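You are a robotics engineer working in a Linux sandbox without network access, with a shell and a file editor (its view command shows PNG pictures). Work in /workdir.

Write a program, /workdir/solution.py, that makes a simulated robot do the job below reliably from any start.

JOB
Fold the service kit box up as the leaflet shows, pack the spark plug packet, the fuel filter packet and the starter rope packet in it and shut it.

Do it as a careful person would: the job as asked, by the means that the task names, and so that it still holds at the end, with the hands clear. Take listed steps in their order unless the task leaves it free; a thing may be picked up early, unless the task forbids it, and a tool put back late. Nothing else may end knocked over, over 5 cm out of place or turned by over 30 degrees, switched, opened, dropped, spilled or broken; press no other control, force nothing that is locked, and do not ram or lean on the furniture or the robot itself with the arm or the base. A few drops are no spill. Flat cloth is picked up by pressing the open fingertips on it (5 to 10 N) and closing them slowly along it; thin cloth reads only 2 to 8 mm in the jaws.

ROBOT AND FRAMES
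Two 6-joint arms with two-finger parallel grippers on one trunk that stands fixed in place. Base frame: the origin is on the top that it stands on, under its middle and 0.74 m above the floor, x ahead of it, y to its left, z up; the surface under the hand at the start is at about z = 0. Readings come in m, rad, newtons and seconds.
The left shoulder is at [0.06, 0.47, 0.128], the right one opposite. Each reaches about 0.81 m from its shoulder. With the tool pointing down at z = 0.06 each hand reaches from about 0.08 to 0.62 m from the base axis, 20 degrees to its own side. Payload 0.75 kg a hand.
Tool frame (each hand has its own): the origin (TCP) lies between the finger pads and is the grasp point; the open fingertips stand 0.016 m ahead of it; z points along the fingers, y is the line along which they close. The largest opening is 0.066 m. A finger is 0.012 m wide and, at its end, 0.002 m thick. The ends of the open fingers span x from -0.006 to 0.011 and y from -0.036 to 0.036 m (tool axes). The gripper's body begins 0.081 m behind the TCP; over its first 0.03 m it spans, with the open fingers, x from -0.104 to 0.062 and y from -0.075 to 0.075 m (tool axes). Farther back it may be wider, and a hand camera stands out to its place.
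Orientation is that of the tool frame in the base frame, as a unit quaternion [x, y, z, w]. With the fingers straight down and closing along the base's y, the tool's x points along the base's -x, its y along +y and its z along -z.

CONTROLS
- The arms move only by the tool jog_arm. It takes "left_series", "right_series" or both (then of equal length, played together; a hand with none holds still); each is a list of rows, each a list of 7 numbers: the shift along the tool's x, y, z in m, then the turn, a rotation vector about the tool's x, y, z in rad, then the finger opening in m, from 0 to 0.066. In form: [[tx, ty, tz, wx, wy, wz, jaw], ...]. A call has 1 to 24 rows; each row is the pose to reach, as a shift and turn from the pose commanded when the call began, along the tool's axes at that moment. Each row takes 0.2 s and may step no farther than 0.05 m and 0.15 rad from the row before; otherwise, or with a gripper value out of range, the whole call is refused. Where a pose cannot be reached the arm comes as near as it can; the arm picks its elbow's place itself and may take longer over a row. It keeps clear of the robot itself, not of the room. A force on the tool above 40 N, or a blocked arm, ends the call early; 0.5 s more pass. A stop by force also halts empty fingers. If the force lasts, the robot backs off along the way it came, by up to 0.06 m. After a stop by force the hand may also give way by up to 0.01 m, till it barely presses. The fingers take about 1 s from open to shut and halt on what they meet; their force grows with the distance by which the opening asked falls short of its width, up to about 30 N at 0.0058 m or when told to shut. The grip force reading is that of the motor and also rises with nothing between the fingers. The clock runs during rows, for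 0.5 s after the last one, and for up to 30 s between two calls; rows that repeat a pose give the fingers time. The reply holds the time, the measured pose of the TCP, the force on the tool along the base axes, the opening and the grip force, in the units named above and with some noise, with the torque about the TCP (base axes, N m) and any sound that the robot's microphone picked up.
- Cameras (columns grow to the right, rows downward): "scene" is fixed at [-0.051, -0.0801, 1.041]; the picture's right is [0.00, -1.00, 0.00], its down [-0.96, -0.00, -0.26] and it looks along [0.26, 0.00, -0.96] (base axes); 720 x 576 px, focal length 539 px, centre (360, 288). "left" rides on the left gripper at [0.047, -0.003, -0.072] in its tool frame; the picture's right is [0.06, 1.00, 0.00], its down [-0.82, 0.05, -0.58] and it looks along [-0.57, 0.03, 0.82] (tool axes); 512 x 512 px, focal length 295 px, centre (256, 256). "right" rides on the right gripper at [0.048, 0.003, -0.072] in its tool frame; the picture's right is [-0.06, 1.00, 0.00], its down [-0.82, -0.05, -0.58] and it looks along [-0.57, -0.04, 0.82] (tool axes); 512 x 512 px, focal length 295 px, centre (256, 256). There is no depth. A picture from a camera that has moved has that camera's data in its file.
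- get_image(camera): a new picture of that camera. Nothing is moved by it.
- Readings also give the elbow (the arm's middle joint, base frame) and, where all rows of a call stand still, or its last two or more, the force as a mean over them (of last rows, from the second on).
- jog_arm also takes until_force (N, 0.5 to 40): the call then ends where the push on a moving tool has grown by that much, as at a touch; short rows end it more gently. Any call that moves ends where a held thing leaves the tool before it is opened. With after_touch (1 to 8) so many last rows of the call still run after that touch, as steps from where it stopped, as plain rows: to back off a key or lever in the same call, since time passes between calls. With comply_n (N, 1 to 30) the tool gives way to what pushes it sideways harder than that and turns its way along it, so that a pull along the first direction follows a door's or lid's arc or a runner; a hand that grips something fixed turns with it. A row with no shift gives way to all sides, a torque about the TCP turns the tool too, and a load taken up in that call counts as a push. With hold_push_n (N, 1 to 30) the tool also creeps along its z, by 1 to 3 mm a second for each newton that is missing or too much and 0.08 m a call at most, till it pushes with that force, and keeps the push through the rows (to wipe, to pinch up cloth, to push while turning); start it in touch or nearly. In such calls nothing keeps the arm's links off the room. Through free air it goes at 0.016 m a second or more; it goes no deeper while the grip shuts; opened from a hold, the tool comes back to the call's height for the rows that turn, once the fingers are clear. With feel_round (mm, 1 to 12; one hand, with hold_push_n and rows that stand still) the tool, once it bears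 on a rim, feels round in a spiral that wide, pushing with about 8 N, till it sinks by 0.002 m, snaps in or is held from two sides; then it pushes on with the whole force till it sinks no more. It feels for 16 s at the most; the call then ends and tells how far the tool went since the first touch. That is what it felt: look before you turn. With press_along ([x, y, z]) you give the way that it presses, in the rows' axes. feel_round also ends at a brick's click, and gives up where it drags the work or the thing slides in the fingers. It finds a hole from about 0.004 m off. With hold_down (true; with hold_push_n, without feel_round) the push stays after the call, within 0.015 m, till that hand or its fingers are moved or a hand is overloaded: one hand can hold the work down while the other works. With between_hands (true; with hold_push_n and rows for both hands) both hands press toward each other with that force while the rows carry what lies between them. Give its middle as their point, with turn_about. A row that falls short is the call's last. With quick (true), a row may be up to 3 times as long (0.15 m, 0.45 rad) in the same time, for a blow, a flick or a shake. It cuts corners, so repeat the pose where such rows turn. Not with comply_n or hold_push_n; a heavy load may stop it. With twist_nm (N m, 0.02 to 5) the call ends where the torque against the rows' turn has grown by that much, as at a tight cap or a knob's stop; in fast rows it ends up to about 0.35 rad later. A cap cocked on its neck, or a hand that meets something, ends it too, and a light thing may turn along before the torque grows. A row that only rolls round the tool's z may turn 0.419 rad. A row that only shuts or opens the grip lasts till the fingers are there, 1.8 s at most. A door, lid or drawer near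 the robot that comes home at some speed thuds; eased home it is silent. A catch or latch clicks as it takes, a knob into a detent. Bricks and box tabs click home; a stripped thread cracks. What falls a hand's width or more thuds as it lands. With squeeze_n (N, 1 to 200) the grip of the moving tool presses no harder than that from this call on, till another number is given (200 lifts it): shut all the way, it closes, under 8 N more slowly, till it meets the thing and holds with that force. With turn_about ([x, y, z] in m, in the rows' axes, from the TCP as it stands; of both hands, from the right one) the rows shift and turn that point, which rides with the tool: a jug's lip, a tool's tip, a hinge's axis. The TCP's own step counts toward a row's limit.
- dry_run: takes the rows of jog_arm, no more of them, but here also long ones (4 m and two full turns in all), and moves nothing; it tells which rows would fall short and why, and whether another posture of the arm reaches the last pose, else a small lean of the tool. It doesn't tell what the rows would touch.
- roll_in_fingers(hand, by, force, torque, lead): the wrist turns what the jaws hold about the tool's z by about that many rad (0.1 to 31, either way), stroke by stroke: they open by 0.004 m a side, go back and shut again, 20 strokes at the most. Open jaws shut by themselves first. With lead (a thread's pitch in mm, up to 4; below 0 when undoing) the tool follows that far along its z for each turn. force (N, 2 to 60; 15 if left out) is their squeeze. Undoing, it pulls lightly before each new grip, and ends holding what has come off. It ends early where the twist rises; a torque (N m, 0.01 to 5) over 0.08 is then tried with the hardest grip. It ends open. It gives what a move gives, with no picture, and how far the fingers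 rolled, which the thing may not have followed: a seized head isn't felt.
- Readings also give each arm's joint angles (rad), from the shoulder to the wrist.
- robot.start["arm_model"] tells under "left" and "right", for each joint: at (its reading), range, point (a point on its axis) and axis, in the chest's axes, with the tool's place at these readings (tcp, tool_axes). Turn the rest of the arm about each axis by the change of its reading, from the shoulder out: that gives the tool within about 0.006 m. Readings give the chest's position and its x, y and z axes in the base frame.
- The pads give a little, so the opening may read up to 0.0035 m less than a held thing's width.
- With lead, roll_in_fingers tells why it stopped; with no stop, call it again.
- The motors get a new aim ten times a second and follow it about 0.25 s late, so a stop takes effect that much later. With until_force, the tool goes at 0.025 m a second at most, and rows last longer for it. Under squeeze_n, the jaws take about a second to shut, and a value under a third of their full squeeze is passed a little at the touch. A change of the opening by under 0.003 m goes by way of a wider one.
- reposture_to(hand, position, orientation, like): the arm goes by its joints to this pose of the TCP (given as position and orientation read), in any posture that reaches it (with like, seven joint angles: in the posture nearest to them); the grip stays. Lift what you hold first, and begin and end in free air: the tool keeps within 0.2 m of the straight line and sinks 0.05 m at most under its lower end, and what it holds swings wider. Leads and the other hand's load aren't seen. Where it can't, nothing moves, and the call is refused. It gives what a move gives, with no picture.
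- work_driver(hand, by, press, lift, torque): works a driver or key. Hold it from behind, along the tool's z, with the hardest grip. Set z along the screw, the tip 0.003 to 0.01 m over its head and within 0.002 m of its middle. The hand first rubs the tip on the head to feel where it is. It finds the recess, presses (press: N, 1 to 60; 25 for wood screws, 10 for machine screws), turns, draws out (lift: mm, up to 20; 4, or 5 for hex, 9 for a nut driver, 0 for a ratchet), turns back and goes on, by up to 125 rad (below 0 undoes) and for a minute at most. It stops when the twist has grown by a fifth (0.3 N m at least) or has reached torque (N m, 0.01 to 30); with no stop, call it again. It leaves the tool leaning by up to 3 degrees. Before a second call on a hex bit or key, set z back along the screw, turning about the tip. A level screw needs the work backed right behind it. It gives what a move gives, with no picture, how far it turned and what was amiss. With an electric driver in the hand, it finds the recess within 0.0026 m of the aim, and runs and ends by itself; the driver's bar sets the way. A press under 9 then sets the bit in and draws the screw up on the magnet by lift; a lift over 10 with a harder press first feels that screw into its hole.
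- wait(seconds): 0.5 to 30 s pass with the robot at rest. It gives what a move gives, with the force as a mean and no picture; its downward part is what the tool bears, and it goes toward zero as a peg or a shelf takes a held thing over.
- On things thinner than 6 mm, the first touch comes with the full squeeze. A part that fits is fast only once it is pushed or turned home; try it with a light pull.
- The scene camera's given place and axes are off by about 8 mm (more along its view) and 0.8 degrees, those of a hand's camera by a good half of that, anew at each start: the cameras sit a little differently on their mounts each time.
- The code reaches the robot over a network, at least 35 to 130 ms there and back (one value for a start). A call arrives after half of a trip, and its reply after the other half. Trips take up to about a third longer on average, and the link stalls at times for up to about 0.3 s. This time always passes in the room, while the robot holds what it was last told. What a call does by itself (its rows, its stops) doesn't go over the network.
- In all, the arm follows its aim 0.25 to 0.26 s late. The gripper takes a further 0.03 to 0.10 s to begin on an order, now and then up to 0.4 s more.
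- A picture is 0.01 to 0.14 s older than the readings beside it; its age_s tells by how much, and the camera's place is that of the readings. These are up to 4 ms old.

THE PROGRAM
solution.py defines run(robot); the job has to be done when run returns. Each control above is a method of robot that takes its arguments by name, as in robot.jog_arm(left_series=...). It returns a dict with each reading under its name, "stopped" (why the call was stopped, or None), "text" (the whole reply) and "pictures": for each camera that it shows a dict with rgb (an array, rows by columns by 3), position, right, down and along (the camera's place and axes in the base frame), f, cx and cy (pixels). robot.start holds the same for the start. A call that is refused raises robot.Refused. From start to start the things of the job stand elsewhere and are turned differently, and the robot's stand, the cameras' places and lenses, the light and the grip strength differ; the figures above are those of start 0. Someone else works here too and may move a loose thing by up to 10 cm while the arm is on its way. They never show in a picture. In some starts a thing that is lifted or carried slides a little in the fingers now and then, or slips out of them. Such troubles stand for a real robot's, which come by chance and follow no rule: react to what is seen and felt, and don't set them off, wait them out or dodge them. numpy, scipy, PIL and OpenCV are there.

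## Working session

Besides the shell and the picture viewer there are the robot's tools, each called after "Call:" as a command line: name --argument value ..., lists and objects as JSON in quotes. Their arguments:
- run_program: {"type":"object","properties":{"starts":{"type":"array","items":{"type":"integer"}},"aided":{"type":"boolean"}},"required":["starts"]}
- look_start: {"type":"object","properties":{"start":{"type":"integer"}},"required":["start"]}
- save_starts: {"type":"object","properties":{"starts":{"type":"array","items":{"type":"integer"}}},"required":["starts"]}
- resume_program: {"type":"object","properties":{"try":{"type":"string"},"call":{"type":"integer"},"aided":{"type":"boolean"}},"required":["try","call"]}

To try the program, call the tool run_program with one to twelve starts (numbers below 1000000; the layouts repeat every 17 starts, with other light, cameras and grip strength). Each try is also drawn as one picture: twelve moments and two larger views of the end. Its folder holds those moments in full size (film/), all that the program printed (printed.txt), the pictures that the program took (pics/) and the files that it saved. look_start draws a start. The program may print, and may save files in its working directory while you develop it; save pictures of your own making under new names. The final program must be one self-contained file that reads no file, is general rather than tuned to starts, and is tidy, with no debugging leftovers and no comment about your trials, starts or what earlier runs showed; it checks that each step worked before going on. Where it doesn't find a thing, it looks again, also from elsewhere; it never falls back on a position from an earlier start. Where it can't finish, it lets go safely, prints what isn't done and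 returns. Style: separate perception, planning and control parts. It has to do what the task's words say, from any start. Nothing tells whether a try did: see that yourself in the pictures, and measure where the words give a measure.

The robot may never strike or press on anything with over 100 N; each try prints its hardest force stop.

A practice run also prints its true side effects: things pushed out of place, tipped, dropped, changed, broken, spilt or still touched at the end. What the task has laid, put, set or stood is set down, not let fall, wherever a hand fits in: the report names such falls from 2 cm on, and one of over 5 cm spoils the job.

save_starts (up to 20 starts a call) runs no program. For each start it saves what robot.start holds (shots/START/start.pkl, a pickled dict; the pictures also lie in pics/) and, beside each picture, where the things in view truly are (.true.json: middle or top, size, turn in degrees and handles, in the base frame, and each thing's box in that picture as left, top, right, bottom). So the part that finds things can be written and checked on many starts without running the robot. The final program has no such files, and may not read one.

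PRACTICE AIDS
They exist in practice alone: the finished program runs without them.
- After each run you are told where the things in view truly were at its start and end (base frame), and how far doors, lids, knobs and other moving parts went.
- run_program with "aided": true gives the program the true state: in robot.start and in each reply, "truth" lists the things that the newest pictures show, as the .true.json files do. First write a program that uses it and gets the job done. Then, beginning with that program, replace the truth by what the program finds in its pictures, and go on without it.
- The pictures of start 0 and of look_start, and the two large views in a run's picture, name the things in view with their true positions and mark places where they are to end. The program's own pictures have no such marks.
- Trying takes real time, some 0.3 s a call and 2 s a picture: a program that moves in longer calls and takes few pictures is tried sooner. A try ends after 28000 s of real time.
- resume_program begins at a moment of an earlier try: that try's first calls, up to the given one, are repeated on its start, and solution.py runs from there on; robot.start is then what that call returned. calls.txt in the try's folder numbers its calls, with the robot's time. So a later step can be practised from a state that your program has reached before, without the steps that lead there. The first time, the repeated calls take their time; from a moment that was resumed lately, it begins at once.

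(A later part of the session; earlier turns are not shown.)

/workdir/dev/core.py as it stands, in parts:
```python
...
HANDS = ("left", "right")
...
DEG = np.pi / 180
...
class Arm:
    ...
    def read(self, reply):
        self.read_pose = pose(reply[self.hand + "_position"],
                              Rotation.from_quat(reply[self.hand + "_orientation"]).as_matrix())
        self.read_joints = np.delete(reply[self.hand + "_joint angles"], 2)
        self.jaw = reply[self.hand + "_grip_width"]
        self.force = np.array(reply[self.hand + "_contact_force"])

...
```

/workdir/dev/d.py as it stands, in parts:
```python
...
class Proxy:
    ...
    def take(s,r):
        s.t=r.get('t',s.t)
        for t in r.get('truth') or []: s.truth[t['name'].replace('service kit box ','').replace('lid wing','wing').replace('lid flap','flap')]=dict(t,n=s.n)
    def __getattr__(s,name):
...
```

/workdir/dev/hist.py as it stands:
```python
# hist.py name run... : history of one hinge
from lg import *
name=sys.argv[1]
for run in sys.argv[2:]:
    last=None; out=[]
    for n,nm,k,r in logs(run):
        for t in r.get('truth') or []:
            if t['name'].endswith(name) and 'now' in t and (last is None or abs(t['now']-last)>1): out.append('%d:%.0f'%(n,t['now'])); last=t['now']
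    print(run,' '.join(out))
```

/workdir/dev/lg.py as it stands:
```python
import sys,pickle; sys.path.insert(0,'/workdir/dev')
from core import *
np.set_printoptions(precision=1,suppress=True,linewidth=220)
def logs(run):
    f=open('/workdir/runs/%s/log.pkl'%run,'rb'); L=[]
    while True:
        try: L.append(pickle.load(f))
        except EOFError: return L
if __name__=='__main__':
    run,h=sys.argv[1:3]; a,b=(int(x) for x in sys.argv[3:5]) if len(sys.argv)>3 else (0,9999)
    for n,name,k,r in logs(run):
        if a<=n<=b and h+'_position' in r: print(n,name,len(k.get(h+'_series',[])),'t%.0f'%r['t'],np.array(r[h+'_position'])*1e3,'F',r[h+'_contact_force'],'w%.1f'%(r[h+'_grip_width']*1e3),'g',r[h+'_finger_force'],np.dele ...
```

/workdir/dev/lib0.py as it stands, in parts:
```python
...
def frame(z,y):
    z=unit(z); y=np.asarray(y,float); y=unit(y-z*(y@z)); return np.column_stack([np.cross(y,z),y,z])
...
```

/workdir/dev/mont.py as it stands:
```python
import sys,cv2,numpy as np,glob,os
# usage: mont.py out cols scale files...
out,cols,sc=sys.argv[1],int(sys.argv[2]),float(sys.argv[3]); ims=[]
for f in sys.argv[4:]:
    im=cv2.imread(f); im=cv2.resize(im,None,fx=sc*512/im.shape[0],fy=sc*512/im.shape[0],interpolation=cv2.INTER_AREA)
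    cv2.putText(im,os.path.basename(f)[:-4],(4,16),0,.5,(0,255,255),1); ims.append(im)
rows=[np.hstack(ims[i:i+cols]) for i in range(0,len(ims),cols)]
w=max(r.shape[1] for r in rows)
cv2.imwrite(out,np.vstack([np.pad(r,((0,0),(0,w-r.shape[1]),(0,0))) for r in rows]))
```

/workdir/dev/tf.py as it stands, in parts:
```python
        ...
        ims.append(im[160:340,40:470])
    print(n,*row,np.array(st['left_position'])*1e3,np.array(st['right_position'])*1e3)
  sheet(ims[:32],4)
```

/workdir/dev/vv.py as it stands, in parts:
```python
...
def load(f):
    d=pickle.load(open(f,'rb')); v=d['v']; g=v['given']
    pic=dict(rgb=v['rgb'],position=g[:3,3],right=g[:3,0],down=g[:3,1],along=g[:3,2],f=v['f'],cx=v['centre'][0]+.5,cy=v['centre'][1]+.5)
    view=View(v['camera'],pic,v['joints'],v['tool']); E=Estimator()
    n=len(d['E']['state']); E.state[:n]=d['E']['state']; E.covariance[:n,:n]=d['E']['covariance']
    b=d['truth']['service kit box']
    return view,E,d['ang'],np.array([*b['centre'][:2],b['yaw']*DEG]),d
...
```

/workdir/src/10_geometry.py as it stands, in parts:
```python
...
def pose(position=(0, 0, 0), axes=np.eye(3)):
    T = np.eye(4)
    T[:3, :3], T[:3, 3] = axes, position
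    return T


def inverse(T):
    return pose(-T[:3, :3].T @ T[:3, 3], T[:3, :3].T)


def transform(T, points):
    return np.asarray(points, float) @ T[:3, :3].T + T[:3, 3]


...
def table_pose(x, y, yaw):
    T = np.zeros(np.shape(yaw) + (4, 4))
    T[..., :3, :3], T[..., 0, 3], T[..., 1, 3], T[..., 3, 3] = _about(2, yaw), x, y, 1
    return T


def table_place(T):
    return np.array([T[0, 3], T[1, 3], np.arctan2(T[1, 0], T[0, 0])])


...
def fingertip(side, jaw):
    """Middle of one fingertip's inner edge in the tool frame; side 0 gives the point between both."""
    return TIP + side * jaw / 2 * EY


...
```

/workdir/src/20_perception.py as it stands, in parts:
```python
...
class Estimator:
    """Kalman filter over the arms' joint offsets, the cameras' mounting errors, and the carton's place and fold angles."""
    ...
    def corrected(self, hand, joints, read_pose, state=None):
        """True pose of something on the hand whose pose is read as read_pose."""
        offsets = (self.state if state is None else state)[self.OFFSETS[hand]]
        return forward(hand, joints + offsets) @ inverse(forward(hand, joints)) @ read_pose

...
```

```bash
cd /workdir; cat src/10_geometry.py
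```

```text
import contextlib
import copy
import functools
import itertools
import re
from collections import Counter, namedtuple

import cv2
import numpy as np
from scipy.optimize import least_squares
from scipy.sparse import csgraph, csr_matrix
from scipy.spatial.distance import cdist
from scipy.spatial.transform import Rotation

# ======================================================================================
# Geometry: poses (4 x 4 matrices), the arms and the carton
# ======================================================================================

EX, EY, EZ = np.eye(3)
HANDS = ("left", "right")
OTHER = {"left": "right", "right": "left"}
DEG = np.pi / 180


def unit(v):
    v = np.asarray(v, float)
    return v / np.maximum(np.linalg.norm(v, axis=-1, keepdims=True), 1e-12)


def rotation(vector):
    angle = max(float(np.dot(vector, vector)) ** 0.5, 1e-12)
    x, y, z = np.divide(vector, angle)
    K = np.array([[0, -z, y], [z, 0, -x], [-y, x, 0]])
    return np.eye(3) + np.sin(angle) * K + (1 - np.cos(angle)) * K @ K


def rotation_vector(matrix):
    return Rotation.from_matrix(matrix).as_rotvec()


def pose(position=(0, 0, 0), axes=np.eye(3)):
    T = np.eye(4)
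    T[:3, :3], T[:3, 3] = axes, position
    return T


def inverse(T):
    return pose(-T[:3, :3].T @ T[:3, 3], T[:3, :3].T)


def transform(T, points):
    return np.asarray(points, float) @ T[:3, :3].T + T[:3, 3]


def _about(axis, angle):
    c, s = np.cos(angle), np.sin(angle)
    i, j = (axis + 1) % 3, (axis + 2) % 3
    R = np.zeros(np.shape(angle) + (3, 3))
    R[..., axis, axis] = 1
    R[..., i, i] = R[..., j, j] = c
    R[..., j, i], R[..., i, j] = s, -s
    return R


def table_pose(x, y, yaw):
    T = np.zeros(np.shape(yaw) + (4, 4))
    T[..., :3, :3], T[..., 0, 3], T[..., 1, 3], T[..., 3, 3] = _about(2, yaw), x, y, 1
    return T


def table_place(T):
    return np.array([T[0, 3], T[1, 3], np.arctan2(T[1, 0], T[0, 0])])


def raised(T, height):
    return pose(height * EZ) @ T


def withdrawn(T, distance):
    return T @ pose(-distance * EZ)


def turn_about(point, vector):
    R = rotation(vector)
    return pose(point - R @ point, R)


def tool_axes(pointing, closing):
    """Tool orientation from the way the fingers point and the line along which they close."""
    z = unit(pointing)
    y = unit(closing - z * (z @ closing))
    return np.column_stack([np.cross(y, z), y, z])


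def blend(A, B, t):
    turn = rotation_vector(A[:3, :3].T @ B[:3, :3])
    return pose(A[:3, 3] + t * (B[:3, 3] - A[:3, 3]), A[:3, :3] @ rotation(t * turn))


def wrap(angle):
    return (angle + np.pi) % (2 * np.pi) - np.pi


# ---- arms ----------------------------------------------------------------------------

SHOULDER = {"left": np.array([0.06, 0.47, 0.128]), "right": np.array([0.06, -0.47, 0.128])}
SENSE = {"left": -1.0, "right": 1.0}
UPPER_ARM, FOREARM, HAND_LENGTH, ELBOW_SET = 0.3059, 0.3, 0.2, 0.1962
JOINT_LOW = np.array([-2.9, -1.7, 0.35, -2.0, 0.3, -2.95])
JOINT_HIGH = np.array([2.9, 1.14, 3.0, 2.0, 2.1, 2.95])
JOINT_STIFFNESS = np.array([155, 260, 230, 55, 62, 30.0])      # N m per rad
JOINT_FRICTION = np.array([0.15, 2.6, 2.0, 0.1, 0.2, 0.05])     # N m, as it shows in the force reading
JAW_OPEN = 0.066
TIP = np.array([0.0035, 0.0, 0.0155])      # middle of the shut fingertips in the tool frame
NO_FORCE = np.zeros(3)

Waypoint = namedtuple("Waypoint", "pose jaw force", defaults=(None, NO_FORCE))


def arm_chain(hand, q):
    """Tool poses, elbows and wrists for joint angles q (..., 6)."""
    q, s = np.asarray(q, float), SENSE[hand]
    waist = _about(2, s * q[..., 0])
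    elbow = SHOULDER[hand] + UPPER_ARM * (waist @ _about(1, q[..., 1] + ELBOW_SET))[..., 2]
    forearm = waist @ _about(1, q[..., 1] + q[..., 2])
    wrist = elbow + FOREARM * forearm[..., 2]
    R = forearm @ _about(2, s * q[..., 3]) @ _about(1, q[..., 4]) @ _about(2, s * q[..., 5])
    T = np.zeros(q.shape[:-1] + (4, 4))
    T[..., :3, :3], T[..., :3, 3], T[..., 3, 3] = R, wrist + HAND_LENGTH * R[..., 2], 1
    return T, elbow, wrist


def forward(hand, q):
    return arm_chain(hand, q)[0]


def solve_joints(hand, T):
    """Joint angles (elbow up, wrist bent forward) for tool poses T (..., 4, 4); a pose out of
    reach gives the stretched arm, which lies outside the joint limits."""
    s, R = SENSE[hand], T[..., :3, :3]
    d = T[..., :3, 3] - HAND_LENGTH * R[..., 2] - SHOULDER[hand]
    yaw = np.arctan2(d[..., 1], d[..., 0])
    cos = np.clip(((d * d).sum(-1) - UPPER_ARM ** 2 - FOREARM ** 2) / (2 * UPPER_ARM * FOREARM), -1, 1)
    bend = np.arccos(cos)
    lift = (np.arctan2(np.hypot(d[..., 0], d[..., 1]), d[..., 2])
            - np.arctan2(FOREARM * np.sin(bend), UPPER_ARM + FOREARM * cos))
    M = np.swapaxes(_about(2, yaw) @ _about(1, lift + bend), -1, -2) @ R
    return np.stack([s * yaw, lift - ELBOW_SET, bend + ELBOW_SET, s * np.arctan2(M[..., 1, 2], M[..., 0, 2]),
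                     np.arccos(np.clip(M[..., 2, 2], -1, 1)), s * np.arctan2(M[..., 2, 1], -M[..., 2, 0])], -1)


def joint_margin(q):
    return np.minimum(q - JOINT_LOW, JOINT_HIGH - q).min(-1)


def joint_axes(hand, q):
    """Direction of each joint's axis and a point on it."""
    (T, elbow, wrist), s = arm_chain(hand, q), SENSE[hand]
    waist = _about(2, s * q[0])
    forearm = waist @ _about(1, q[1] + q[2])
    axes = [s * EZ, waist[:, 1], waist[:, 1], s * forearm[:, 2], (forearm @ _about(2, s * q[3]))[:, 1], s * T[:3, 2]]
    return np.array(axes), np.array([SHOULDER[hand], SHOULDER[hand], elbow, wrist, wrist, wrist])


def gravity_torque(hand, q):
    (T, elbow, wrist), (axes, points) = arm_chain(hand, q), joint_axes(hand, q)
    links = [(0.8, 0.35 * SHOULDER[hand] + 0.65 * elbow, 2), (0.75, 0.4 * elbow + 0.6 * wrist, 3),
             (0.65, wrist + T[:3, :3] @ [-0.01, 0, 0.085], 6)]
    torque = np.zeros(6)
    for mass, centre, n in links:
        torque[:n] += (np.cross(centre - points[:n], -9.81 * mass * EZ) * axes[:n]).sum(1)
    return torque


def joint_yield(hand, q, force):
    """How far the joints give way when the fingertips exert force."""
    axes, points = joint_axes(hand, q)
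    return np.cross(axes, transform(forward(hand, q), TIP) - points) @ force / JOINT_STIFFNESS


def bracing(force):
    """The force of the hand that holds the carton down while the other exerts force; the table's friction helps it."""
    return np.r_[-0.6 * force[:2], -16.0 - 0.6 * max(force[2], 0)]


def friction_force(hand, q, heading):
    """What the joints' friction adds to the force that the arm believes it exerts."""
    axes, points = joint_axes(hand, q)
    return np.linalg.solve(np.hstack([np.cross(axes, forward(hand, q)[:3, 3] - points), axes]), JOINT_FRICTION * heading)[:3]


def push_reading(hand, q, force):
    """About what the arm reads while it builds up force against the friction of its shoulder and elbow; q is (..., 6)."""
    T, elbow, wrist = arm_chain(hand, q)
    axis = unit(np.cross(EZ, wrist - SHOULDER[hand]))
    a, b = (JOINT_FRICTION[j] * np.sign((np.cross(axis, T[..., :3, 3] - joint) * force).sum(-1, keepdims=True))
            for j, joint in ((1, SHOULDER[hand]), (2, elbow)))
    friction = (a * (wrist - elbow) - b * (wrist - SHOULDER[hand])) / (UPPER_ARM * FOREARM * np.sin(q[..., 2:3] - ELBOW_SET) + 1e-6)
    return np.linalg.norm(force + friction, axis=-1)


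def fingertip(side, jaw):
    """Middle of one fingertip's inner edge in the tool frame; side 0 gives the point between both."""
    return TIP + side * jaw / 2 * EY


def tool_at(point, axes, tool_point=TIP):
    """The tool pose that puts tool_point on point."""
    return pose(np.asarray(point, float) - axes @ tool_point, axes)


# Balls that enclose the robot: x, y, z in the tool frame and radius, in mm.
_FINGER = np.array([(3.5, 2, 10, 5.5), (3.5, 3.5, 0, 8), (3.5, 6, -15, 11), (3.5, 9, -34, 15), (3.5, 13, -55, 19),
                    (0, 21, -72, 20)])
_PALM = np.array([(0, y, -93, 29) for y in (-50, -25, 0, 25, 50)]
                 + [(47, 0, -72, 22), (-82, 0, -108, 31), (-48, 0, -112, 28), (0, 0, -130, 36), (0, 0, -168, 36), (0, 0, -200, 40)])
GRIPPER_BALLS = np.vstack([np.stack([_FINGER, _FINGER * [1, -1, 1, 1]], 1).reshape(-1, 4), _PALM]) / 1000
JAW_TRAVEL = np.outer([0.5, -0.5] * len(_FINGER) + [0] * len(_PALM), EY)
ABOVE_TIPS, ABOVE_FINGERS = slice(4, None), slice(2 * len(_FINGER), None)


def balls_of(centres, radius):
    return np.concatenate([centres, np.broadcast_to(radius, np.shape(centres)[:-1])[..., None]], -1)


def gripper_balls(T, jaw):
    local = GRIPPER_BALLS[:, :3] + np.asarray(jaw, float)[..., None, None] * JAW_TRAVEL
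    return balls_of(local @ np.swapaxes(T[..., :3, :3], -1, -2) + T[..., None, :3, 3], GRIPPER_BALLS[:, 3])


def arm_balls(hand, q, jaw):
    T, elbow, wrist = arm_chain(hand, q)
    links = [wrist + t * (elbow - wrist) for t in (0.17, 0.34, 0.5, 0.67, 0.84, 1)]
    links += [elbow + t * (SHOULDER[hand] - elbow) for t in (0.2, 0.4)]
    return np.concatenate([gripper_balls(T, jaw), balls_of(np.stack(links, -2), 0.045)], -2)


def gap_between(balls, others):
    """Least gap between each group of balls (..., n, 4) and the others (m, 4)."""
    others = np.reshape(others, (-1, 4))
    if not len(others):
        return np.ones(balls.shape[:-2])
    parts = np.array_split(balls.reshape(-1, 4), 1 + balls.size * len(others) // 4000000)
    gaps = np.concatenate([(cdist(part[:, :3], others[:, :3]) - others[:, 3]).min(1) - part[:, 3] for part in parts])
    return gaps.reshape(balls.shape[:-1]).min(-1)


# ---- carton --------------------------------------------------------------------------
# Carton frame: origin on the table under the middle of the floor, x across, y towards the lid.

CARD = 0.003
HALF_WIDTH, HALF_DEPTH, RIM = 0.0965, 0.0616, 0.050
EAR_HINGE, WING_HINGE, LID_HINGE, FLAP_HINGE = 0.0584, 0.092, 0.1085, 0.2216

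Panel = namedtuple("Panel", "parent hinge outward outline cut")


def _panel(parent, hinge, outward, corners, creases, mirror=1):
    """corners run anticlockwise, in mm on the flat blank; creases numbers the sides that are not cut."""
    outline = np.array(corners, float) * [mirror, 1] / 1000
    cut = [(outline[i], outline[(i + 1) % len(outline)])[::mirror] for i in range(len(outline)) if i not in creases]
    return Panel(parent, np.array([hinge[0] * mirror, hinge[1], CARD / 2]),
                 np.array([outward[0] * mirror, outward[1], 0.0]), outline[::mirror], cut)


def _both_halves(corners):
    return corners + [(-x, y) for x, y in corners[::-1]]


def _blank():
    floor = _panel(None, (0, 0), (0, 1), _both_halves([(96.5, -61.6), (96.5, 61.6)]), range(4))
    for x0, x1 in ((0.035, 0.0715), (-0.0715, -0.035)):
        slot = np.array([(x0, -0.0528), (x1, -0.0528), (x1, -0.0571), (x0, -0.0571)])
        floor.cut.extend(zip(slot, np.roll(slot, -1, 0)))
    panels = {
        "floor": floor,
        "front wall": _panel("floor", (0, -HALF_DEPTH), (0, -1), _both_halves([(98.2, -109.2), (98.2, -61.6)]), (1, 3)),
        "wall top": _panel("front wall", (0, -0.1087), (0, -1), _both_halves([(93.9, -115.6), (94.3, -109.2)]), (1, 3)),
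        "inner wall": _panel("wall top", (0, -0.1156), (0, -1), _both_halves(
            [(36.2, -160.8), (37.2, -163.8), (69.4, -163.8), (70.4, -160.8), (91.2, -160.8), (93.9, -115.6)]), (5,)),
        "back wall": _panel("floor", (0, HALF_DEPTH), (0, 1), _both_halves([(96.9, 61.6), (96.9, 108.5)]), (1, 3)),
        "lid": _panel("back wall", (0, LID_HINGE), (0, 1), _both_halves([(93, 108.5), (93, 222.5)]), range(4)),
        "flap": _panel("lid", (0, FLAP_HINGE), (0, 1), _both_halves([(87.5, 222.5), (75.9, 261.8)]), (3,)),
    }
    for name, s in (("left", -1), ("right", 1)):
        side = name + " side"
        panels[side] = _panel("floor", (HALF_WIDTH, 0), (1, 0),
                              [(96.5, -58.4), (143.9, -58.4), (143.9, 58.4), (96.5, 58.4)], (0, 2, 3), s)
        panels[name + " front ear"] = _panel(
            side, (0.121, -EAR_HINGE), (0, -1),
            [(99.9, -58.4), (99.9, -118.3), (131.9, -118.3), (142, -98.2), (142, -58.4)], (4,), s)
        panels[name + " back ear"] = _panel(
            side, (0.121, EAR_HINGE), (0, 1), [(99.9, 58.4), (142, 58.4), (142, 93.3), (132, 113.4), (99.9, 113.4)], (0,), s)
        panels[name + " wing"] = _panel(
            "lid", (WING_HINGE, 0.165), (1, 0), [(93, 115.5), (102.5, 117.7), (114.8, 129.4), (123.8, 143.3),
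                                                 (131.5, 158.6), (131.5, 200.9), (93, 216)], (6,), s)
    return panels


PANELS = _blank()
FLAT = {name: 0.0 for name in PANELS}
HINGE_AXES = {name: np.cross(panel.outward, EZ) for name, panel in PANELS.items()}


def panel_pose(angles, name):
    """The pose that takes a panel's points from the flat blank to their folded places."""
    panel = PANELS[name]
    if panel.parent is None:
        return np.eye(4)
    return panel_pose(angles, panel.parent) @ turn_about(panel.hinge, angles[name] * HINGE_AXES[name])


def panel_poses(angles):
    poses = {"floor": np.eye(4)}
    for name, panel in list(PANELS.items())[1:]:
        poses[name] = poses[panel.parent] @ turn_about(panel.hinge, angles[name] * HINGE_AXES[name])
    return poses


def family(name):
    """A panel and all that hang on it."""
    return {name}.union(*(family(child) for child, panel in PANELS.items() if panel.parent == name))


NUMBERS = {name: number for number, name in enumerate(PANELS)}
CARRIES = np.array([[part in family(name) and name != "floor" for part in PANELS] for name in PANELS])


def folded(name, fold):
    """The angles that make up a fold. The narrow wall top and the inner wall go together, under the latter's name;
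    the lower of their creases takes the fold first."""
    if name != "inner wall":
        return {name: fold}
    lower = min(max(fold / 2, fold - 20 * DEG), 90 * DEG)
    return {"wall top": lower, "inner wall": fold - lower}


def fold_of(angles, name):
    return sum(angles[part] for part in folded(name, 0))


def inside_outline(outline, points):
    """Which of the points (..., 2) lie in the polygon."""
    a, b = outline, np.roll(outline, -1, 0)
    x, y = points[..., 0, None], points[..., 1, None]
    crossing = a[:, 0] + (y - a[:, 1]) * (b[:, 0] - a[:, 0]) / np.where(b[:, 1] == a[:, 1], 1, b[:, 1] - a[:, 1])
    return (((a[:, 1] > y) != (b[:, 1] > y)) & (x < crossing)).sum(-1) % 2 == 1


def along_segments(segments, spacing):
    """Evenly spread points on line segments, with the direction of the segment at each."""
    points, directions = [], []
    for a, b in segments:
        n = max(1, int(np.linalg.norm(b - a) / spacing))
        points.append(a + np.outer(np.arange(1, n + 1) / (n + 1), b - a))
        directions.append(np.tile(unit(b - a), (n, 1)))
    return np.vstack(points), np.vstack(directions)


def lifted(points, z):
    return np.concatenate([points, np.full(np.shape(points)[:-1] + (1,), z)], -1)


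def _face_points(outline, spacing):
    low, high = outline.min(0), outline.max(0)
    counts = np.maximum(np.round((high - low) / spacing), 1).astype(int)
    grid = np.stack(np.meshgrid(*[(np.arange(n) + 0.5) / n for n in counts]), -1).reshape(-1, 2)
    points = low + grid * (high - low)
    return points[inside_outline(outline, points)]


FACE_POINTS = {name: _face_points(panel.outline, 0.012) for name, panel in PANELS.items()}
RIM_POINTS = {name: np.vstack([panel.outline, along_segments(zip(panel.outline, np.roll(panel.outline, -1, 0)), 0.012)[0]])
              for name, panel in PANELS.items()}


def carton_balls(angles, names=PANELS, table=np.eye(4)):
    """Small balls all over those parts of the named panels that stand above the table."""
    poses = panel_poses(angles)
    points = np.vstack([np.zeros((0, 3))] + [transform(poses[name], lifted(np.vstack([RIM_POINTS[name], FACE_POINTS[name]]), CARD / 2))
                                             for name in names])
    return balls_of(transform(table, points[points[:, 2] > 2 * CARD]), CARD / 2)


def carton_rim(angles):
    poses = panel_poses(angles)
    return np.vstack([transform(poses[name], lifted(RIM_POINTS[name], CARD / 2)) for name in PANELS])


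# A crease is a spring up to its elastic range. Beyond, it folds under a steady moment and keeps part of the fold.
CREASE_MOMENT, CREASE_RANGE, CREASE_SET = 1.8, 14.5 * DEG, 0.585      # the moment in N m per m of crease


def rest_after(fold):
    return max(0.0, CREASE_SET * (fold - CREASE_RANGE))


def crease_moment(name, angle, rest):
    length, farthest = np.ptp(PANELS[name].outline @ HINGE_AXES[name][:2]), CREASE_RANGE + max(rest, 0) / CREASE_SET
    return CREASE_MOMENT * length * np.clip((angle - rest) / (farthest - rest), -1, 1)


# ---- other things --------------------------------------------------------------------

PACKETS = {"starter rope": (0.056, 0.046, 0.018), "fuel filter": (0.046, 0.030, 0.020), "spark plug": (0.075, 0.022, 0.020)}
LEAFLET, LEAFLET_LEAN = (0.420, 0.193, 0.265), 0.153      # a board on a foot; its top leans so far back along its own y

Packet = namedtuple("Packet", "place size doubt")      # the size as it lies, height last; how far off the place may be


def cuboid_corners(size):
    return np.array(list(itertools.product((-0.5, 0.5), (-0.5, 0.5), (0, 1)))) * size


def packet_balls(packet, frame=np.eye(4)):
    length, width, height = packet.size
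    grid = itertools.product(*[np.linspace(-1, 1, int(side / 0.01) + 1) * (side / 2 - 0.007) for side in (length, width)])
    return balls_of(transform(frame @ table_pose(*packet.place), lifted(np.array(list(grid)), height - 0.007)), 0.008)
```

```bash
cd /workdir; python dev/mont.py v/m.png 4 0.8 runs/065_start6/c56[3-9]*.jpg runs/065_start6/c57*.jpg runs/065_start6/film/11*.png; ls runs/065_start6/c56[3-9]*.jpg runs/065_start6/c57*.jpg; cd dev; python lg.py 065_start6 right 562 575 | cut -c1-150;  python lg.py 065_start6 left 562 575 | cut -c1-150; for n in "lid" "back wall" "flap"; do python hist.py "$n" 065_start6; done
```

```text
runs/065_start6/c564_right.jpg
runs/065_start6/c573_right.jpg
562 jog_arm 0 t1286 [ 251.5 -469.9  205.9] F [0.7, -0.2, 0.7] w66.0 g 0.0 [0.01, -0.57, 2.17, -0.01, 1.53, -0.03] 
563 jog_arm 10 t1288 [ 339.1 -230.4  169.9] F [-10.3, -6.4, -3.2] w66.0 g 0.2 [0.53, 0.06, 1.73, 0.35, 1.41, -0.28] 
565 jog_arm 9 t1291 [ 320.9 -210.2   91.8] F [0.9, -0.3, 5.7] w66.0 g 0.1 [0.6, 0.14, 1.91, 0.38, 1.15, -0.31] 
566 jog_arm 24 t1297 [210.9 -79.1 161.2] F [-4.7, -12.9, -2.4] w66.0 g 0.0 [1.05, 0.13, 1.68, 0.35, 1.22, 0.21] 
567 jog_arm 8 t1299 [183.  -46.7 132.8] F [3.0, 0.7, 6.9] w66.0 g 0.0 [1.15, 0.2, 1.68, 0.34, 1.12, 0.28] 
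568 jog_arm 17 t1303 [184.3 -47.8  80.9] F [1.1, 16.3, 3.6] w41.5 g 3.1 [1.4, 0.47, 1.43, -0.25, 1.44, 0.71] 
569 jog_arm 6 t1305 [179.  -42.3  79.9] F [2.0, -9.3, 33.0] w51.1 g 4.9 [1.28, 0.34, 1.62, 0.04, 1.13, 0.53] 
570 jog_arm 11 t1308 [174.6 -35.5 157.9] F [0.2, 0.0, -7.6] w66.1 g 0.0 [1.29, 0.29, 1.43, 0.06, 1.38, 0.54] 
571 jog_arm 0 t1309 [174.6 -35.3 159.3] F [0.3, 1.0, -6.9] w66.1 g 0.0 [1.29, 0.28, 1.42, 0.06, 1.38, 0.55] 
572 jog_arm 2 t1311 [220.4 -58.7 161.8] F [-0.6, 0.2, -5.8] w66.1 g 0.0 [1.2, 0.28, 1.42, 0.0, 1.42, 0.63] 
574 jog_arm 0 t1315 [221.9 -58.8 163.7] F [1.1, 5.3, -3.4] w66.1 g 0.1 [1.2, 0.28, 1.42, 0.0, 1.42, 0.63] 
575 jog_arm 17 t1319 [ 256.8 -468.2  206.1] F [10.1, 1.1, 3.2] w66.1 g 0.1 [0.02, -0.55, 2.15, -0.01, 1.52, -0.03] 
562 jog_arm 3 t1286 [264.6  45.4  70.8] F [8.4, -8.6, 23.8] w0.0 g 26.4 [0.78, 0.52, 1.63, 0.96, 1.25, -0.47] 
563 jog_arm 0 t1288 [264.5  45.6  70.8] F [5.4, -8.1, 25.1] w0.0 g 25.6 [0.78, 0.52, 1.63, 0.96, 1.25, -0.47] 
565 jog_arm 0 t1291 [264.4  46.   70.8] F [5.5, -5.2, 23.7] w0.0 g 25.6 [0.78, 0.51, 1.64, 0.96, 1.25, -0.47] 
566 jog_arm 24 t1297 [264.3  46.2  70.8] F [-11.0, 8.8, 19.7] w0.0 g 25.5 [0.79, 0.51, 1.63, 0.96, 1.25, -0.47] 
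567 jog_arm 8 t1299 [264.5  46.2  70.9] F [-0.4, -1.0, 22.2] w0.0 g 25.5 [0.79, 0.51, 1.63, 0.96, 1.25, -0.47] 
568 jog_arm 17 t1303 [264.5  46.3  70.8] F [2.5, -4.8, 23.5] w0.0 g 25.5 [0.78, 0.51, 1.63, 0.96, 1.25, -0.47] 
569 jog_arm 6 t1305 [264.3  46.6  70.6] F [-5.8, 4.3, 20.4] w0.0 g 25.2 [0.78, 0.51, 1.63, 0.96, 1.25, -0.46] 
570 jog_arm 11 t1308 [264.5  46.7  70.8] F [-5.3, 4.2, 21.9] w0.0 g 25.8 [0.78, 0.51, 1.63, 0.96, 1.25, -0.46] 
571 jog_arm 6 t1309 [285.8  66.2  98.7] F [-2.8, 1.7, -7.5] w0.0 g 25.7 [0.72, 0.48, 1.59, 0.92, 1.35, -0.43] 
572 jog_arm 0 t1311 [286.1  66.   99.5] F [-2.3, 0.6, -6.6] w0.0 g 25.9 [0.72, 0.48, 1.59, 0.92, 1.35, -0.43] 
574 jog_arm 15 t1315 [247.4 465.  203.4] F [8.9, 0.2, 4.5] w65.8 g 0.1 [-0.03, -0.56, 2.17, 0.06, 1.55, 0.0] 
575 jog_arm 0 t1319 [245.5 466.4 202.4] F [7.1, -0.8, 4.0] w65.8 g 0.0 [-0.04, -0.57, 2.17, 0.05, 1.55, 0.0] 
065_start6 4:-0 256:1 286:0 512:3 514:1 566:13 567:48 568:76 569:80 571:52 572:57 575:43
065_start6 1:-0 257:-2 259:-1 268:0 321:3 322:0 512:80 513:84 514:48 515:35 566:90 568:85 569:91 574:48 575:39
065_start6 4:0 469:1 473:79 474:39 487:114 488:58 568:120 569:97 571:72 572:80 574:78 575:65
```

View /workdir/v/m.png

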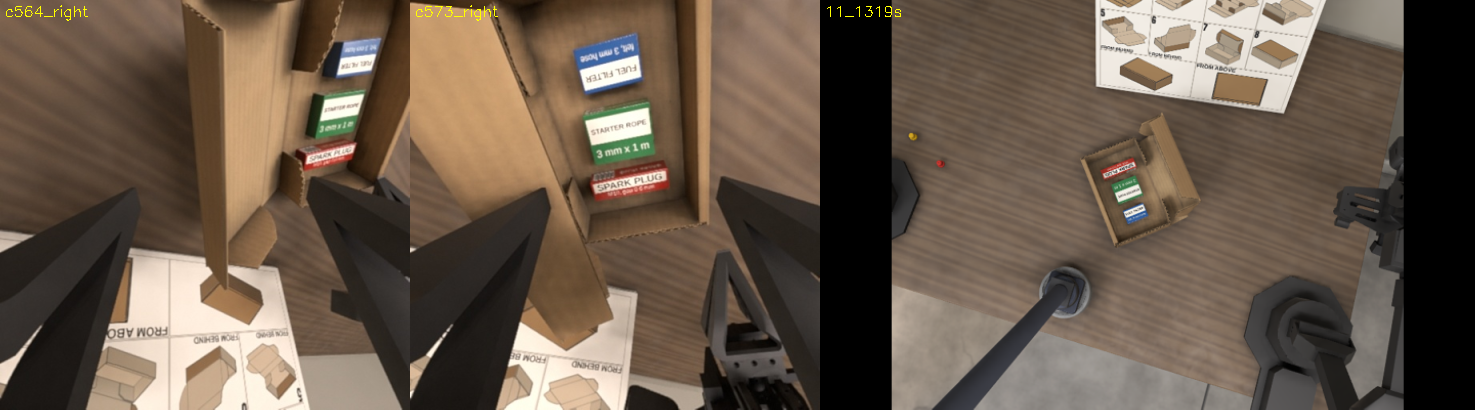

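```bash
cd /workdir
cat > dev/an.py <<'E'
# an.py run a b [hands]: fingertips and forces in the box frame, with the true folds
from lg import *
import glob
np.set_printoptions(precision=0,suppress=True,linewidth=250)
SHORT=lambda k:''.join(w[0] for w in k.split()).upper() if ' ' in k else k
nm=lambda t:t['name'].replace('service kit box ','').replace('lid wing','wing').replace('lid flap','flap')
def est(run,n):
    ws=sorted(glob.glob('/workdir/runs/%s/w*.pkl'%run)); ws=[w for w in ws if int(w[-7:-4])<=n] or ws[:1]
    E=Estimator(); E.__dict__.update(pickle.load(open(ws[-1],'rb'))['E']); return E
def report(run,a,b,hands=None):
    last={}; prev={}
    for n,name,k,r in logs(run):
        T={nm(t):t for t in r.get('truth') or []}; ch=[]
        for key,t in T.items():
            if 'now' in t and abs(t['now']-last.get(key,0))>1.5: ch.append('%s%.0f'%(SHORT(key),t['now'])); last[key]=t['now']
        if 'service kit box' in T: box=T['service kit box']
        if not(a<=n<=b) or 'left_position' not in r: continue
        E=est(run,n); C=E.carton; out=[]
        for h in HANDS:
            if (hands and h[0] not in hands) or (not hands and h+'_series' not in k): continue
            P=pose(r[h+'_position'],Rotation.from_quat(r[h+'_orientation']).as_matrix()); q=np.delete(r[h+'_joint angles'],2)
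            L=inverse(C)@E.corrected(h,q,P); w=r[h+'_grip_width']
            tips=[transform(L,fingertip(s,w))*1e3 for s in ((1,-1) if w>.004 else (0,))]
            out.append('%s%d %s F%s'%(h[0],len(k.get(h+'_series',[])),''.join(map(str,tips)),-C[:3,:3].T@r[h+'_contact_force']))
        mv=(inverse(C)@table_pose(*box['centre'][:2],box['yaw']*DEG)); mv=table_place(mv)*[1e3,1e3,1/DEG]
        print(n,' | '.join(out),'box%s'%mv,('tilt%d'%box['tilt'])*(box['tilt']>1),' '.join(ch),(r['stopped'] or '')[8:40],r.get('heard') or '')
if __name__=='__main__': report(sys.argv[1],int(sys.argv[2]),int(sys.argv[3]),*sys.argv[4:])
E
cd dev; python an.py 065_start6 563 575; ls ../runs/064*/ | head -30
```

```text
563 r10 [ 24. 175. 166.][ 25. 237. 144.] F[-12.   2.   3.] box[-0.  0. -0.]    
565 r9 [ 26. 146.  88.][ 26. 208.  66.] F[ 0. -1. -6.] box[ 0. -1.  0.]    
566 l24 [-86. -58.  50.] F[ -3.  14. -20.] | r24 [ 25. -24. 157.][ 25.  38. 135.] F[-12.  -7.   2.] box[ 2. -3. -1.]  lid13 LBE90 BW90  
567 l8 [-86. -58.  51.] F[ -1.  -1. -22.] | r8 [ 25. -66. 129.][ 25.  -4. 106.] F[ 3. -1. -7.] box[ 2. -5. -2.]  lid48 WT90 IW89  
568 l17 [-86. -58.  50.] F[ -1.  -5. -24.] | r17 [ 25. -42.  59.][25. -3. 72.] F[11. 12. -4.] box[ 2. -5. -2.]  flap120 lid76 BW85  
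569 l6 [-86. -58.  50.] F[ -2.   7. -20.] | r6 [ 25. -62.  65.][ 25. -11.  62.] F[ -4.  -8. -33.] box[ 3. -5. -3.]  flap97 lid80 WT92 BW91  
570 l11 [-86. -58.  50.] F[ -1.   7. -22.] | r11 [ 24. -77. 144.][ 24. -12. 139.] F[ 0. -0.  8.] box[ 2. -6. -3.]    
571 l6 [-115.  -59.   78.] F[-1.  3.  8.] box[ 2. -6. -3.]  flap72 lid52 LBE88  
572 r2 [ -2. -29. 146.][ 10.  36. 145.] F[-0.  1.  6.] box[-9.  3. -1.]  flap80 lid57 LBE86 RBE86  
574 l15 [-385. -412.  189.][-343. -362.  189.] F[ 7. -6. -4.] box[-10.   4.  -1.]  flap78 BW48  
575 r17 [218. 310. 190.][261. 360. 191.] F[ 8. -6. -3.] box[-11.   4.  -1.]  flap65 lid43 BW39  
c452_left.png
c457_right.png
c460_right.png
c462_right.png
c464_right.png
c466_right.png
c468_right.png
c470_right.png
c472_right.png
c474_right.png
c476_right.png
c478_right.png
c480_right.png
c482_right.png
c484_right.png
calls.txt
film
film.png
log.pkl
pics
printed.txt
snap457.pkl
snap462.pkl
snap482.pkl
snap484.pkl
solution.py
v452_left.pkl
v457_right.pkl
v460_right.pkl
v462_right.pkl
```

```bash
cd /workdir/dev; python an.py 065_start6 288 293 l; python an.py 065_start6 296 301 l;  python an.py 065_start6 315 323 l; python an.py 065_start6 337 349 l; echo; python an.py 065_start0 282 286 l; python an.py 065_start0 305 313 l; echo; python an.py 065_start4 268 272 r; python an.py 065_start4 283 287 r; python an.py 065_start4 299 303 r; python an.py 065_start4 318 324 r
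```

```text
289 l6 [ -21. -158.    6.][ -33. -102.   40.] F[-5.  9. -2.] box[ 2. -1.  1.]    
290 l24 [-23. -56.  91.][-28. -31. 106.] F[-5. 12.  0.] box[ 2. -1.  1.]  IW16 WT11 LFE88 FW83 RS82 RFE88  
291 l14 [-22. -24.  37.][-27.   2.  52.] F[  3.  -3. -10.] box[ 2. -1.  1.]  IW25 WT93 LFE94 FW91 LS90 RS90 RFE94  
292 l23 [ -23. -165.   96.][ -34. -109.  130.] F[-1. -1.  9.] box[ 2. -0. -0.]  IW11 RS86 WT47 LS86 FW48 RFE84 LFE84  
293 l7 [  -2. -121.  142.][  9. -56. 142.] F[-3. 13.  5.] box[ 2. -0. -0.]    
297 l7 [-22. -90.  87.][-34. -34. 120.] F[-5. 11.  0.] box[ 1. -3. -0.]    
298 l24 [-20. -33.  48.][-25.  -6.  62.] F[-5. 11. -2.] box[ 1. -3. -0.]  FW37 RS84 RFE81  
299 l4 [-19. -32.  31.][-24.  -6.  45.] F[ 2. -3. -7.] box[ 1. -3. -0.]  WT45  
300 l16 [-23. -97.  95.][-34. -41. 128.] F[-1.  0.  8.] box[ 1. -3. -0.]  IW9 WT41  
301 l14 [ 47. -62. 144.][ -4. -20. 143.] F[-2. 17.  5.] box[ 1. -3. -0.]    
316 l5 [  -8. -150.   44.][ -15. -112.   67.] F[-6.  9. -0.] box[ 2. -1. -0.]    
317 l24 [ -8. -67.  33.][-16. -28.  56.] F[-5. 14. -5.] box[ 2.  0. -0.]  WT66 IW21 FW91 LFE98 RFE101  
318 l10 [-12. -61.  24.][-12. -37.  24.] F[  6. -12.  -3.] box[ 2.  1. -0.]  WT97 IW52 LFE92 RS90 RFE92 LS90 in row 10 (left hand): the held  
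319 l1 [-13. -60.  24.][-13. -39.  25.] F[-4.  9. -4.] box[ 2.  1. -0.]  IW56  
320 l2 [-13. -60.  25.][-13. -41.  25.] F[-7. 18. -2.] box[ 1.  1. -0.]  IW61 LFE90 RFE90  
321 l11 [-13. -59.  31.][-13. -44.  31.] F[-1. -1. 17.] box[ 1.  2. -0.] tilt3 WT80 IW86 FW89 BW3  
322 l13 [-14. -67.  90.][-15. -37.  91.] F[-1.  3.  8.] box[ 3.  4. -0.]  IW45 BW0 WT55 RS86 FW51 LFE84 RFE84 LS86  
323 l0 [-14. -68.  92.][-15. -37.  92.] F[ 1. -1. -3.] box[ 3.  4. -0.]    
338 l4 [  -7. -101.   49.][-14. -62.  71.] F[-5. 10. -1.] box[ 1.  4. -0.]    
339 l23 [-14. -61.  19.][-14. -39.  19.] F[-5. 11. -2.] box[ 1.  5. -0.]  IW77 FW88 WT86 LFE90 RS89 RFE90 LS89  
340 l2 [-14. -57.  19.][-14. -43.  19.] F[-5. 12. -3.] box[ 1.  5. -0.]  IW95 FW90 WT74  
341 l11 [-15. -56.  21.][-14. -48.  21.] F[-4.  1. 18.] box[ 2.  6. -0.]  IW111 WT70  
342 l13 [-14. -69.  82.][-14. -39.  81.] F[-1.  2.  9.] box[ 3.  7. -0.]  WT76 IW102  
343 l11 [ 27. -78. 110.][-23. -36. 109.] F[  5. -12.  -1.] box[ 3.  7. -0.]    
345 l8 [-40. -82. 111.][-40. -16. 111.] F[-5. 14.  4.] box[2. 7. 0.]    
347 l8 [-42. -57.  56.] F[ 1. -3. -6.] box[ 2. -0.  0.]    
348 l8 [-42. -58.  51.] F[  4. -14. -34.] box[ 2. -0.  0.]  WT86 IW93  click, click
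349 l10 [-42. -78.  98.][-42. -38.  98.] F[-1.  2.  8.] box[ 2. -0.  0.]    

283 l7 [  -2. -158.    4.][  -2. -102.   39.] F[ 3.  2. -5.] box[ 2.  2. -1.]    
284 l24 [ -2. -56.  91.][ -1. -31. 108.] F[2. 4. 6.] box[ 2.  2. -1.]  IW20 WT12 FW80 RS84 LFE88 LS82 RFE88  
285 l14 [  0. -20.  38.][ 1.  5. 54.] F[  4.  -0. -10.] box[ 2.  2. -1.]  IW49 WT68 FW91 LFE95 RFE95 RS87 LS87  
286 l23 [  -2. -163.   95.][  -1. -107.  129.] F[-0.  0.  8.] box[ 2.  2. -1.]  IW23 WT33 LS85 FW48 RFE83 LFE83  
306 l4 [  -7. -136.   54.][-15. -97.  77.] F[ 4.  1. -5.] box[ 2.  2. -1.]    
307 l24 [ -7. -64.  28.][-15. -25.  52.] F[  4.   5. -10.] box[ 2.  2. -1.]  WT55 IW41 FW91 LFE97 RS84 RFE96  
308 l8 [-14. -64.  21.][-14. -42.  22.] F[12. -4. -4.] box[ 2.  2. -1.]  IW96 FW88 WT63 LFE90 RS88 RFE90 LS88 in row 8 (left hand): the held t 
309 l1 [-14. -63.  21.][-14. -41.  21.] F[-18.   6.  -0.] box[ 1.  3. -1.]  IW100 WT58  
310 l2 [-16. -60.  21.][-16. -52.  21.] F[-13.   6.   1.] box[ 0.  5. -2.]  IW119 FW90 WT61  
311 l11 [-16. -59.  24.][-16. -51.  24.] F[  1. -10.  22.] box[ 0.  5. -2.]  IW121 WT58  
312 l13 [-16. -69.  92.][-17. -39.  92.] F[-3.  2.  8.] box[ 0.  5. -1.]  IW71 WT33 RS86 FW52 LFE83 RFE84 LS85  
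313 l0 [-15. -69.  93.][-16. -39.  93.] F[-2. -1. -1.] box[ 0.  5. -1.]    

269 r7 [  21. -101.   36.][  21. -157.    1.] F[ 8.  6. -3.] box[-1.  5.  0.]    
270 r24 [ 22. -30. 105.][ 22. -56.  89.] F[ 8.  9. -0.] box[-1.  5.  0.]  IW13 WT13 FW83 RFE88 LS85 LFE89  
271 r14 [19.  4. 54.][ 19. -21.  38.] F[ -4.  -1. -12.] box[-1.  5.  0.]  IW83 WT35 FW91 RFE93 RS83 LFE95  
272 r23 [  20. -107.  129.][  21. -163.   95.] F[-1.  0.  8.] box[-1.  5.  0.]  IW36 WT14 RS80 FW37 LFE84 RFE83  
284 r6 [-23. -56.  93.][ -24. -112.   59.] F[ 6.  8. -1.] box[-2.  3. -0.]    
285 r24 [-21.   6.  94.][-21. -19.  77.] F[6. 9. 0.] box[-2.  4. -0.]  IW42 WT16 FW48  
286 r10 [-24.   8.  55.][-25. -18.  39.] F[-3. -2. -5.] box[-2.  4. -0.]    
287 r18 [-22. -62. 130.][ -23. -117.   95.] F[-1. -1.  8.] box[-2.  4. -0.]  IW32 WT12 FW37  
300 r4 [  13. -119.   63.][   5. -157.   40.] F[-2.  1. -5.] box[-2.  3. -0.]    
301 r24 [ 14. -40.  65.][  6. -78.  42.] F[ 6.  7. -4.] box[-2.  4.  1.]  WT22 IW56 FW86 RFE90 LS82 LFE89 RS77  
302 r14 [ 17. -21.  55.][ 11. -65.  36.] F[-7. -5. -2.] box[-2.  4.  1.]  WT24 IW70 FW91 RFE94 LFE96 RS80 in row 10 (right hand): the forc 
303 r4 [ 18. -15.  58.][ 11. -71.  34.] F[2. 2. 3.] box[-1.  6.  1.]  IW65 LFE92  
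319 r5 [ -1. -91.  77.][ -14. -129.   57.] F[-3.  0. -5.] box[-1.  5.  1.]    
320 r24 [ -2. -24.  48.][-11. -62.  33.] F[ 2.  1. -0.] box[-1.  6.  1.]  WT24 IW85 FW89 RFE91 LFE91 in row 24 (right hand): the held 
321 r8 [ -1. -28.  37.][ -2. -59.  36.] F[ 15.  14. -20.] box[-0.  7.  1.]  IW104 RS83  
322 r2 [ -1. -34.  36.][ -1. -58.  36.] F[ 14.  17. -23.] box[-0.  8.  2.]  WT29 IW110 LS84  
323 r11 [ -0. -43.  43.][ -0. -55.  43.] F[-2. -3. 16.] box[-0.  9.  2.] tilt3 WT39 IW123 BW3 LS87 RS87  
324 r13 [  1. -35.  88.][  1. -65.  88.] F[1. 1. 7.] box[ 1. 10.  2.]  IW69 BW0 WT19 FW52 RFE83 LFE84 RS80  
```

```bash
cd /workdir/dev; for a in "6 87 88 r" "6 109 110 r" "6 151 152 r" "6 177 178 r" "4 89 90 r" "4 142 143 l" "4 153 154 l" "0 97 98 r" "0 120 121 r" "0 155 156 l" "0 169 170 r"; do set -- $a; echo "s$1"; python an.py 065_start$1 $2 $3 | cut -c1-190; done
```

```text
s6
87 l21 [ 44. -36.   5.] F[-2.  3. -3.] | r21 [-64.  33.  22.][-37.  32.  39.] F[-1. -5. -5.] box[ 2. -2. -0.]  LS149 LBE-36 LFE-36 in row 21 (right hand): the forc 
88 r2 [-69.  32.  22.][-32.  32.  46.] F[3. 4. 1.] box[ 2. -2. -0.]  LS143 LBE-22 LFE-22  
s6
109 l14 [ 46. -35.   3.] F[  3.  -7. -20.] | r14 [-65.   3.  20.][-40.   3.  36.] F[ 10.  -6. -31.] box[-0. -1. -0.]  LS152 LBE-45 LFE-45  
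110 l14 [ 46. -36.   3.] F[ 11. -11. -21.] | r14 [-116.    0.   95.][-60.  -0. 130.] F[0. 1. 8.] box[-0. -1. -0.]  LS85 LBE-35 LFE-35  
s6
151 l20 [ -9. -35.   3.] F[-5.  5.  0.] | r20 [40. 36. 40.][66. 31. 25.] F[ 0. -1. -5.] box[ 2. -2.  1.]  RBE-40 RS149 RFE-40 in row 20 (right hand): the forc 
152 r2 [36. 36. 45.][75. 28. 23.] F[ 4. -6. -0.] box[ 1. -1.  1.]  RBE-23 RS143 RFE-23  
s6
177 l14 [ -9. -35.   3.] F[  4.  -3. -18.] | r14 [39.  7. 35.][64.  2. 20.] F[ -7.  -5. -26.] box[ 0. -2. -0.]  RS155 RBE-56 RFE-56  
178 l14 [ -8. -35.   3.] F[ -2.   1. -19.] | r14 [ 62.  10. 129.][118.  -0.  95.] F[-0.  2.  8.] box[ 0. -2.  1.]  RS85 RBE-35 RFE-35  
s4
89 l21 [-45.   2.   3.] F[ -1.   3. -21.] | r21 [40.  0. 38.][64. -0. 23.] F[ -9.   7. -31.] box[-2.  4.  0.]  RS149 RBE-32 RFE-32  
90 l16 [-45.   2.   4.] F[ -3.   2. -19.] | r16 [ 92.   0. 130.][148.   0.  95.] F[0. 1. 7.] box[-2.  4.  0.]  RS81 RBE-31 RFE-31  
s4
142 l20 [-67.  30.  24.][-42.  35.  39.] F[ 10.  -3. -27.] | r20 [ 10. -38.   4.] F[ -6.  -7. -22.] box[-5.  1.  1.]  LBE-35 LS150 LFE-35  
143 l17 [-146.   29.   96.][-90.  39. 129.] F[-0. -0.  9.] | r17 [ 10. -38.   4.] F[ -4.  -6. -21.] box[-5.  1.  1.]  LBE-26 LS80 LFE-26  
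s4
153 l14 [-64.  32.  19.][-39.  37.  33.] F[  6.   1. -19.] | r14 [ 11. -37.   4.] F[ -4.  -3. -20.] box[-3.  2.  1.]  LBE-65 LS158 LFE-65  
154 l14 [-115.   31.   95.][-59.  41. 129.] F[0. 0. 8.] | r14 [ 11. -37.   4.] F[ -1.   2. -18.] box[-3.  2.  1.]  LS85 LBE-34 LFE-34  
s0
97 l21 [-44.  -1.   4.] F[ 4. 11.  0.] | r21 [ 66. -30.  25.][ 41. -35.  40.] F[-1. -2. -4.] box[ 1. -2. -1.]  RFE-37 RS148 RBE-37 in row 21 (right hand): the forc 
98 r2 [ 71. -30.  26.][ 34. -37.  48.] F[-1.  5.  5.] box[ 1. -2. -1.]  RS143 RFE-22 RBE-22  
s0
120 l14 [-43. -35.   7.] F[  3.  -2. -18.] | r14 [ 65. -30.  21.][ 40. -35.  36.] F[-12.  -7. -31.] box[ 0. -3. -0.]  RFE-49 RS154 RBE-48  
121 l14 [-44. -35.   7.] F[  1.   2. -18.] | r14 [116. -31.  97.][ 60. -42. 130.] F[-1.  1.  8.] box[ 0. -3. -0.]  RS85 RFE-35 RBE-35  
s0
155 l21 [-62. -33.  27.][-38. -37.  41.] F[  6.   0. -22.] | r21 [46.  1.  4.] F[ -3.  -0. -30.] box[ 1. -1. -0.]  LS148 LFE-29 LBE-29  
156 l16 [-147.  -31.   93.][-91. -41. 126.] F[1. 1. 7.] | r16 [46.  1.  4.] F[ -1.  -0. -31.] box[ 1. -1. -0.]  LS77 LFE-18 LBE-18  
s0
169 l14 [ 46. -34.   6.] F[-10. -20. -20.] | r14 [-63.  31.  22.][-39.  35.  36.] F[  6.  -5. -28.] box[ 2. -2. -1.]  LBE-45 LS152 LFE-45  
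170 l14 [ 46. -34.   6.] F[ -3.  -6. -18.] | r14 [-117.   31.   96.][-61.  41. 130.] F[0. 1. 8.] box[ 2. -2. -1.]  LS84 LBE-33 LFE-33  
```

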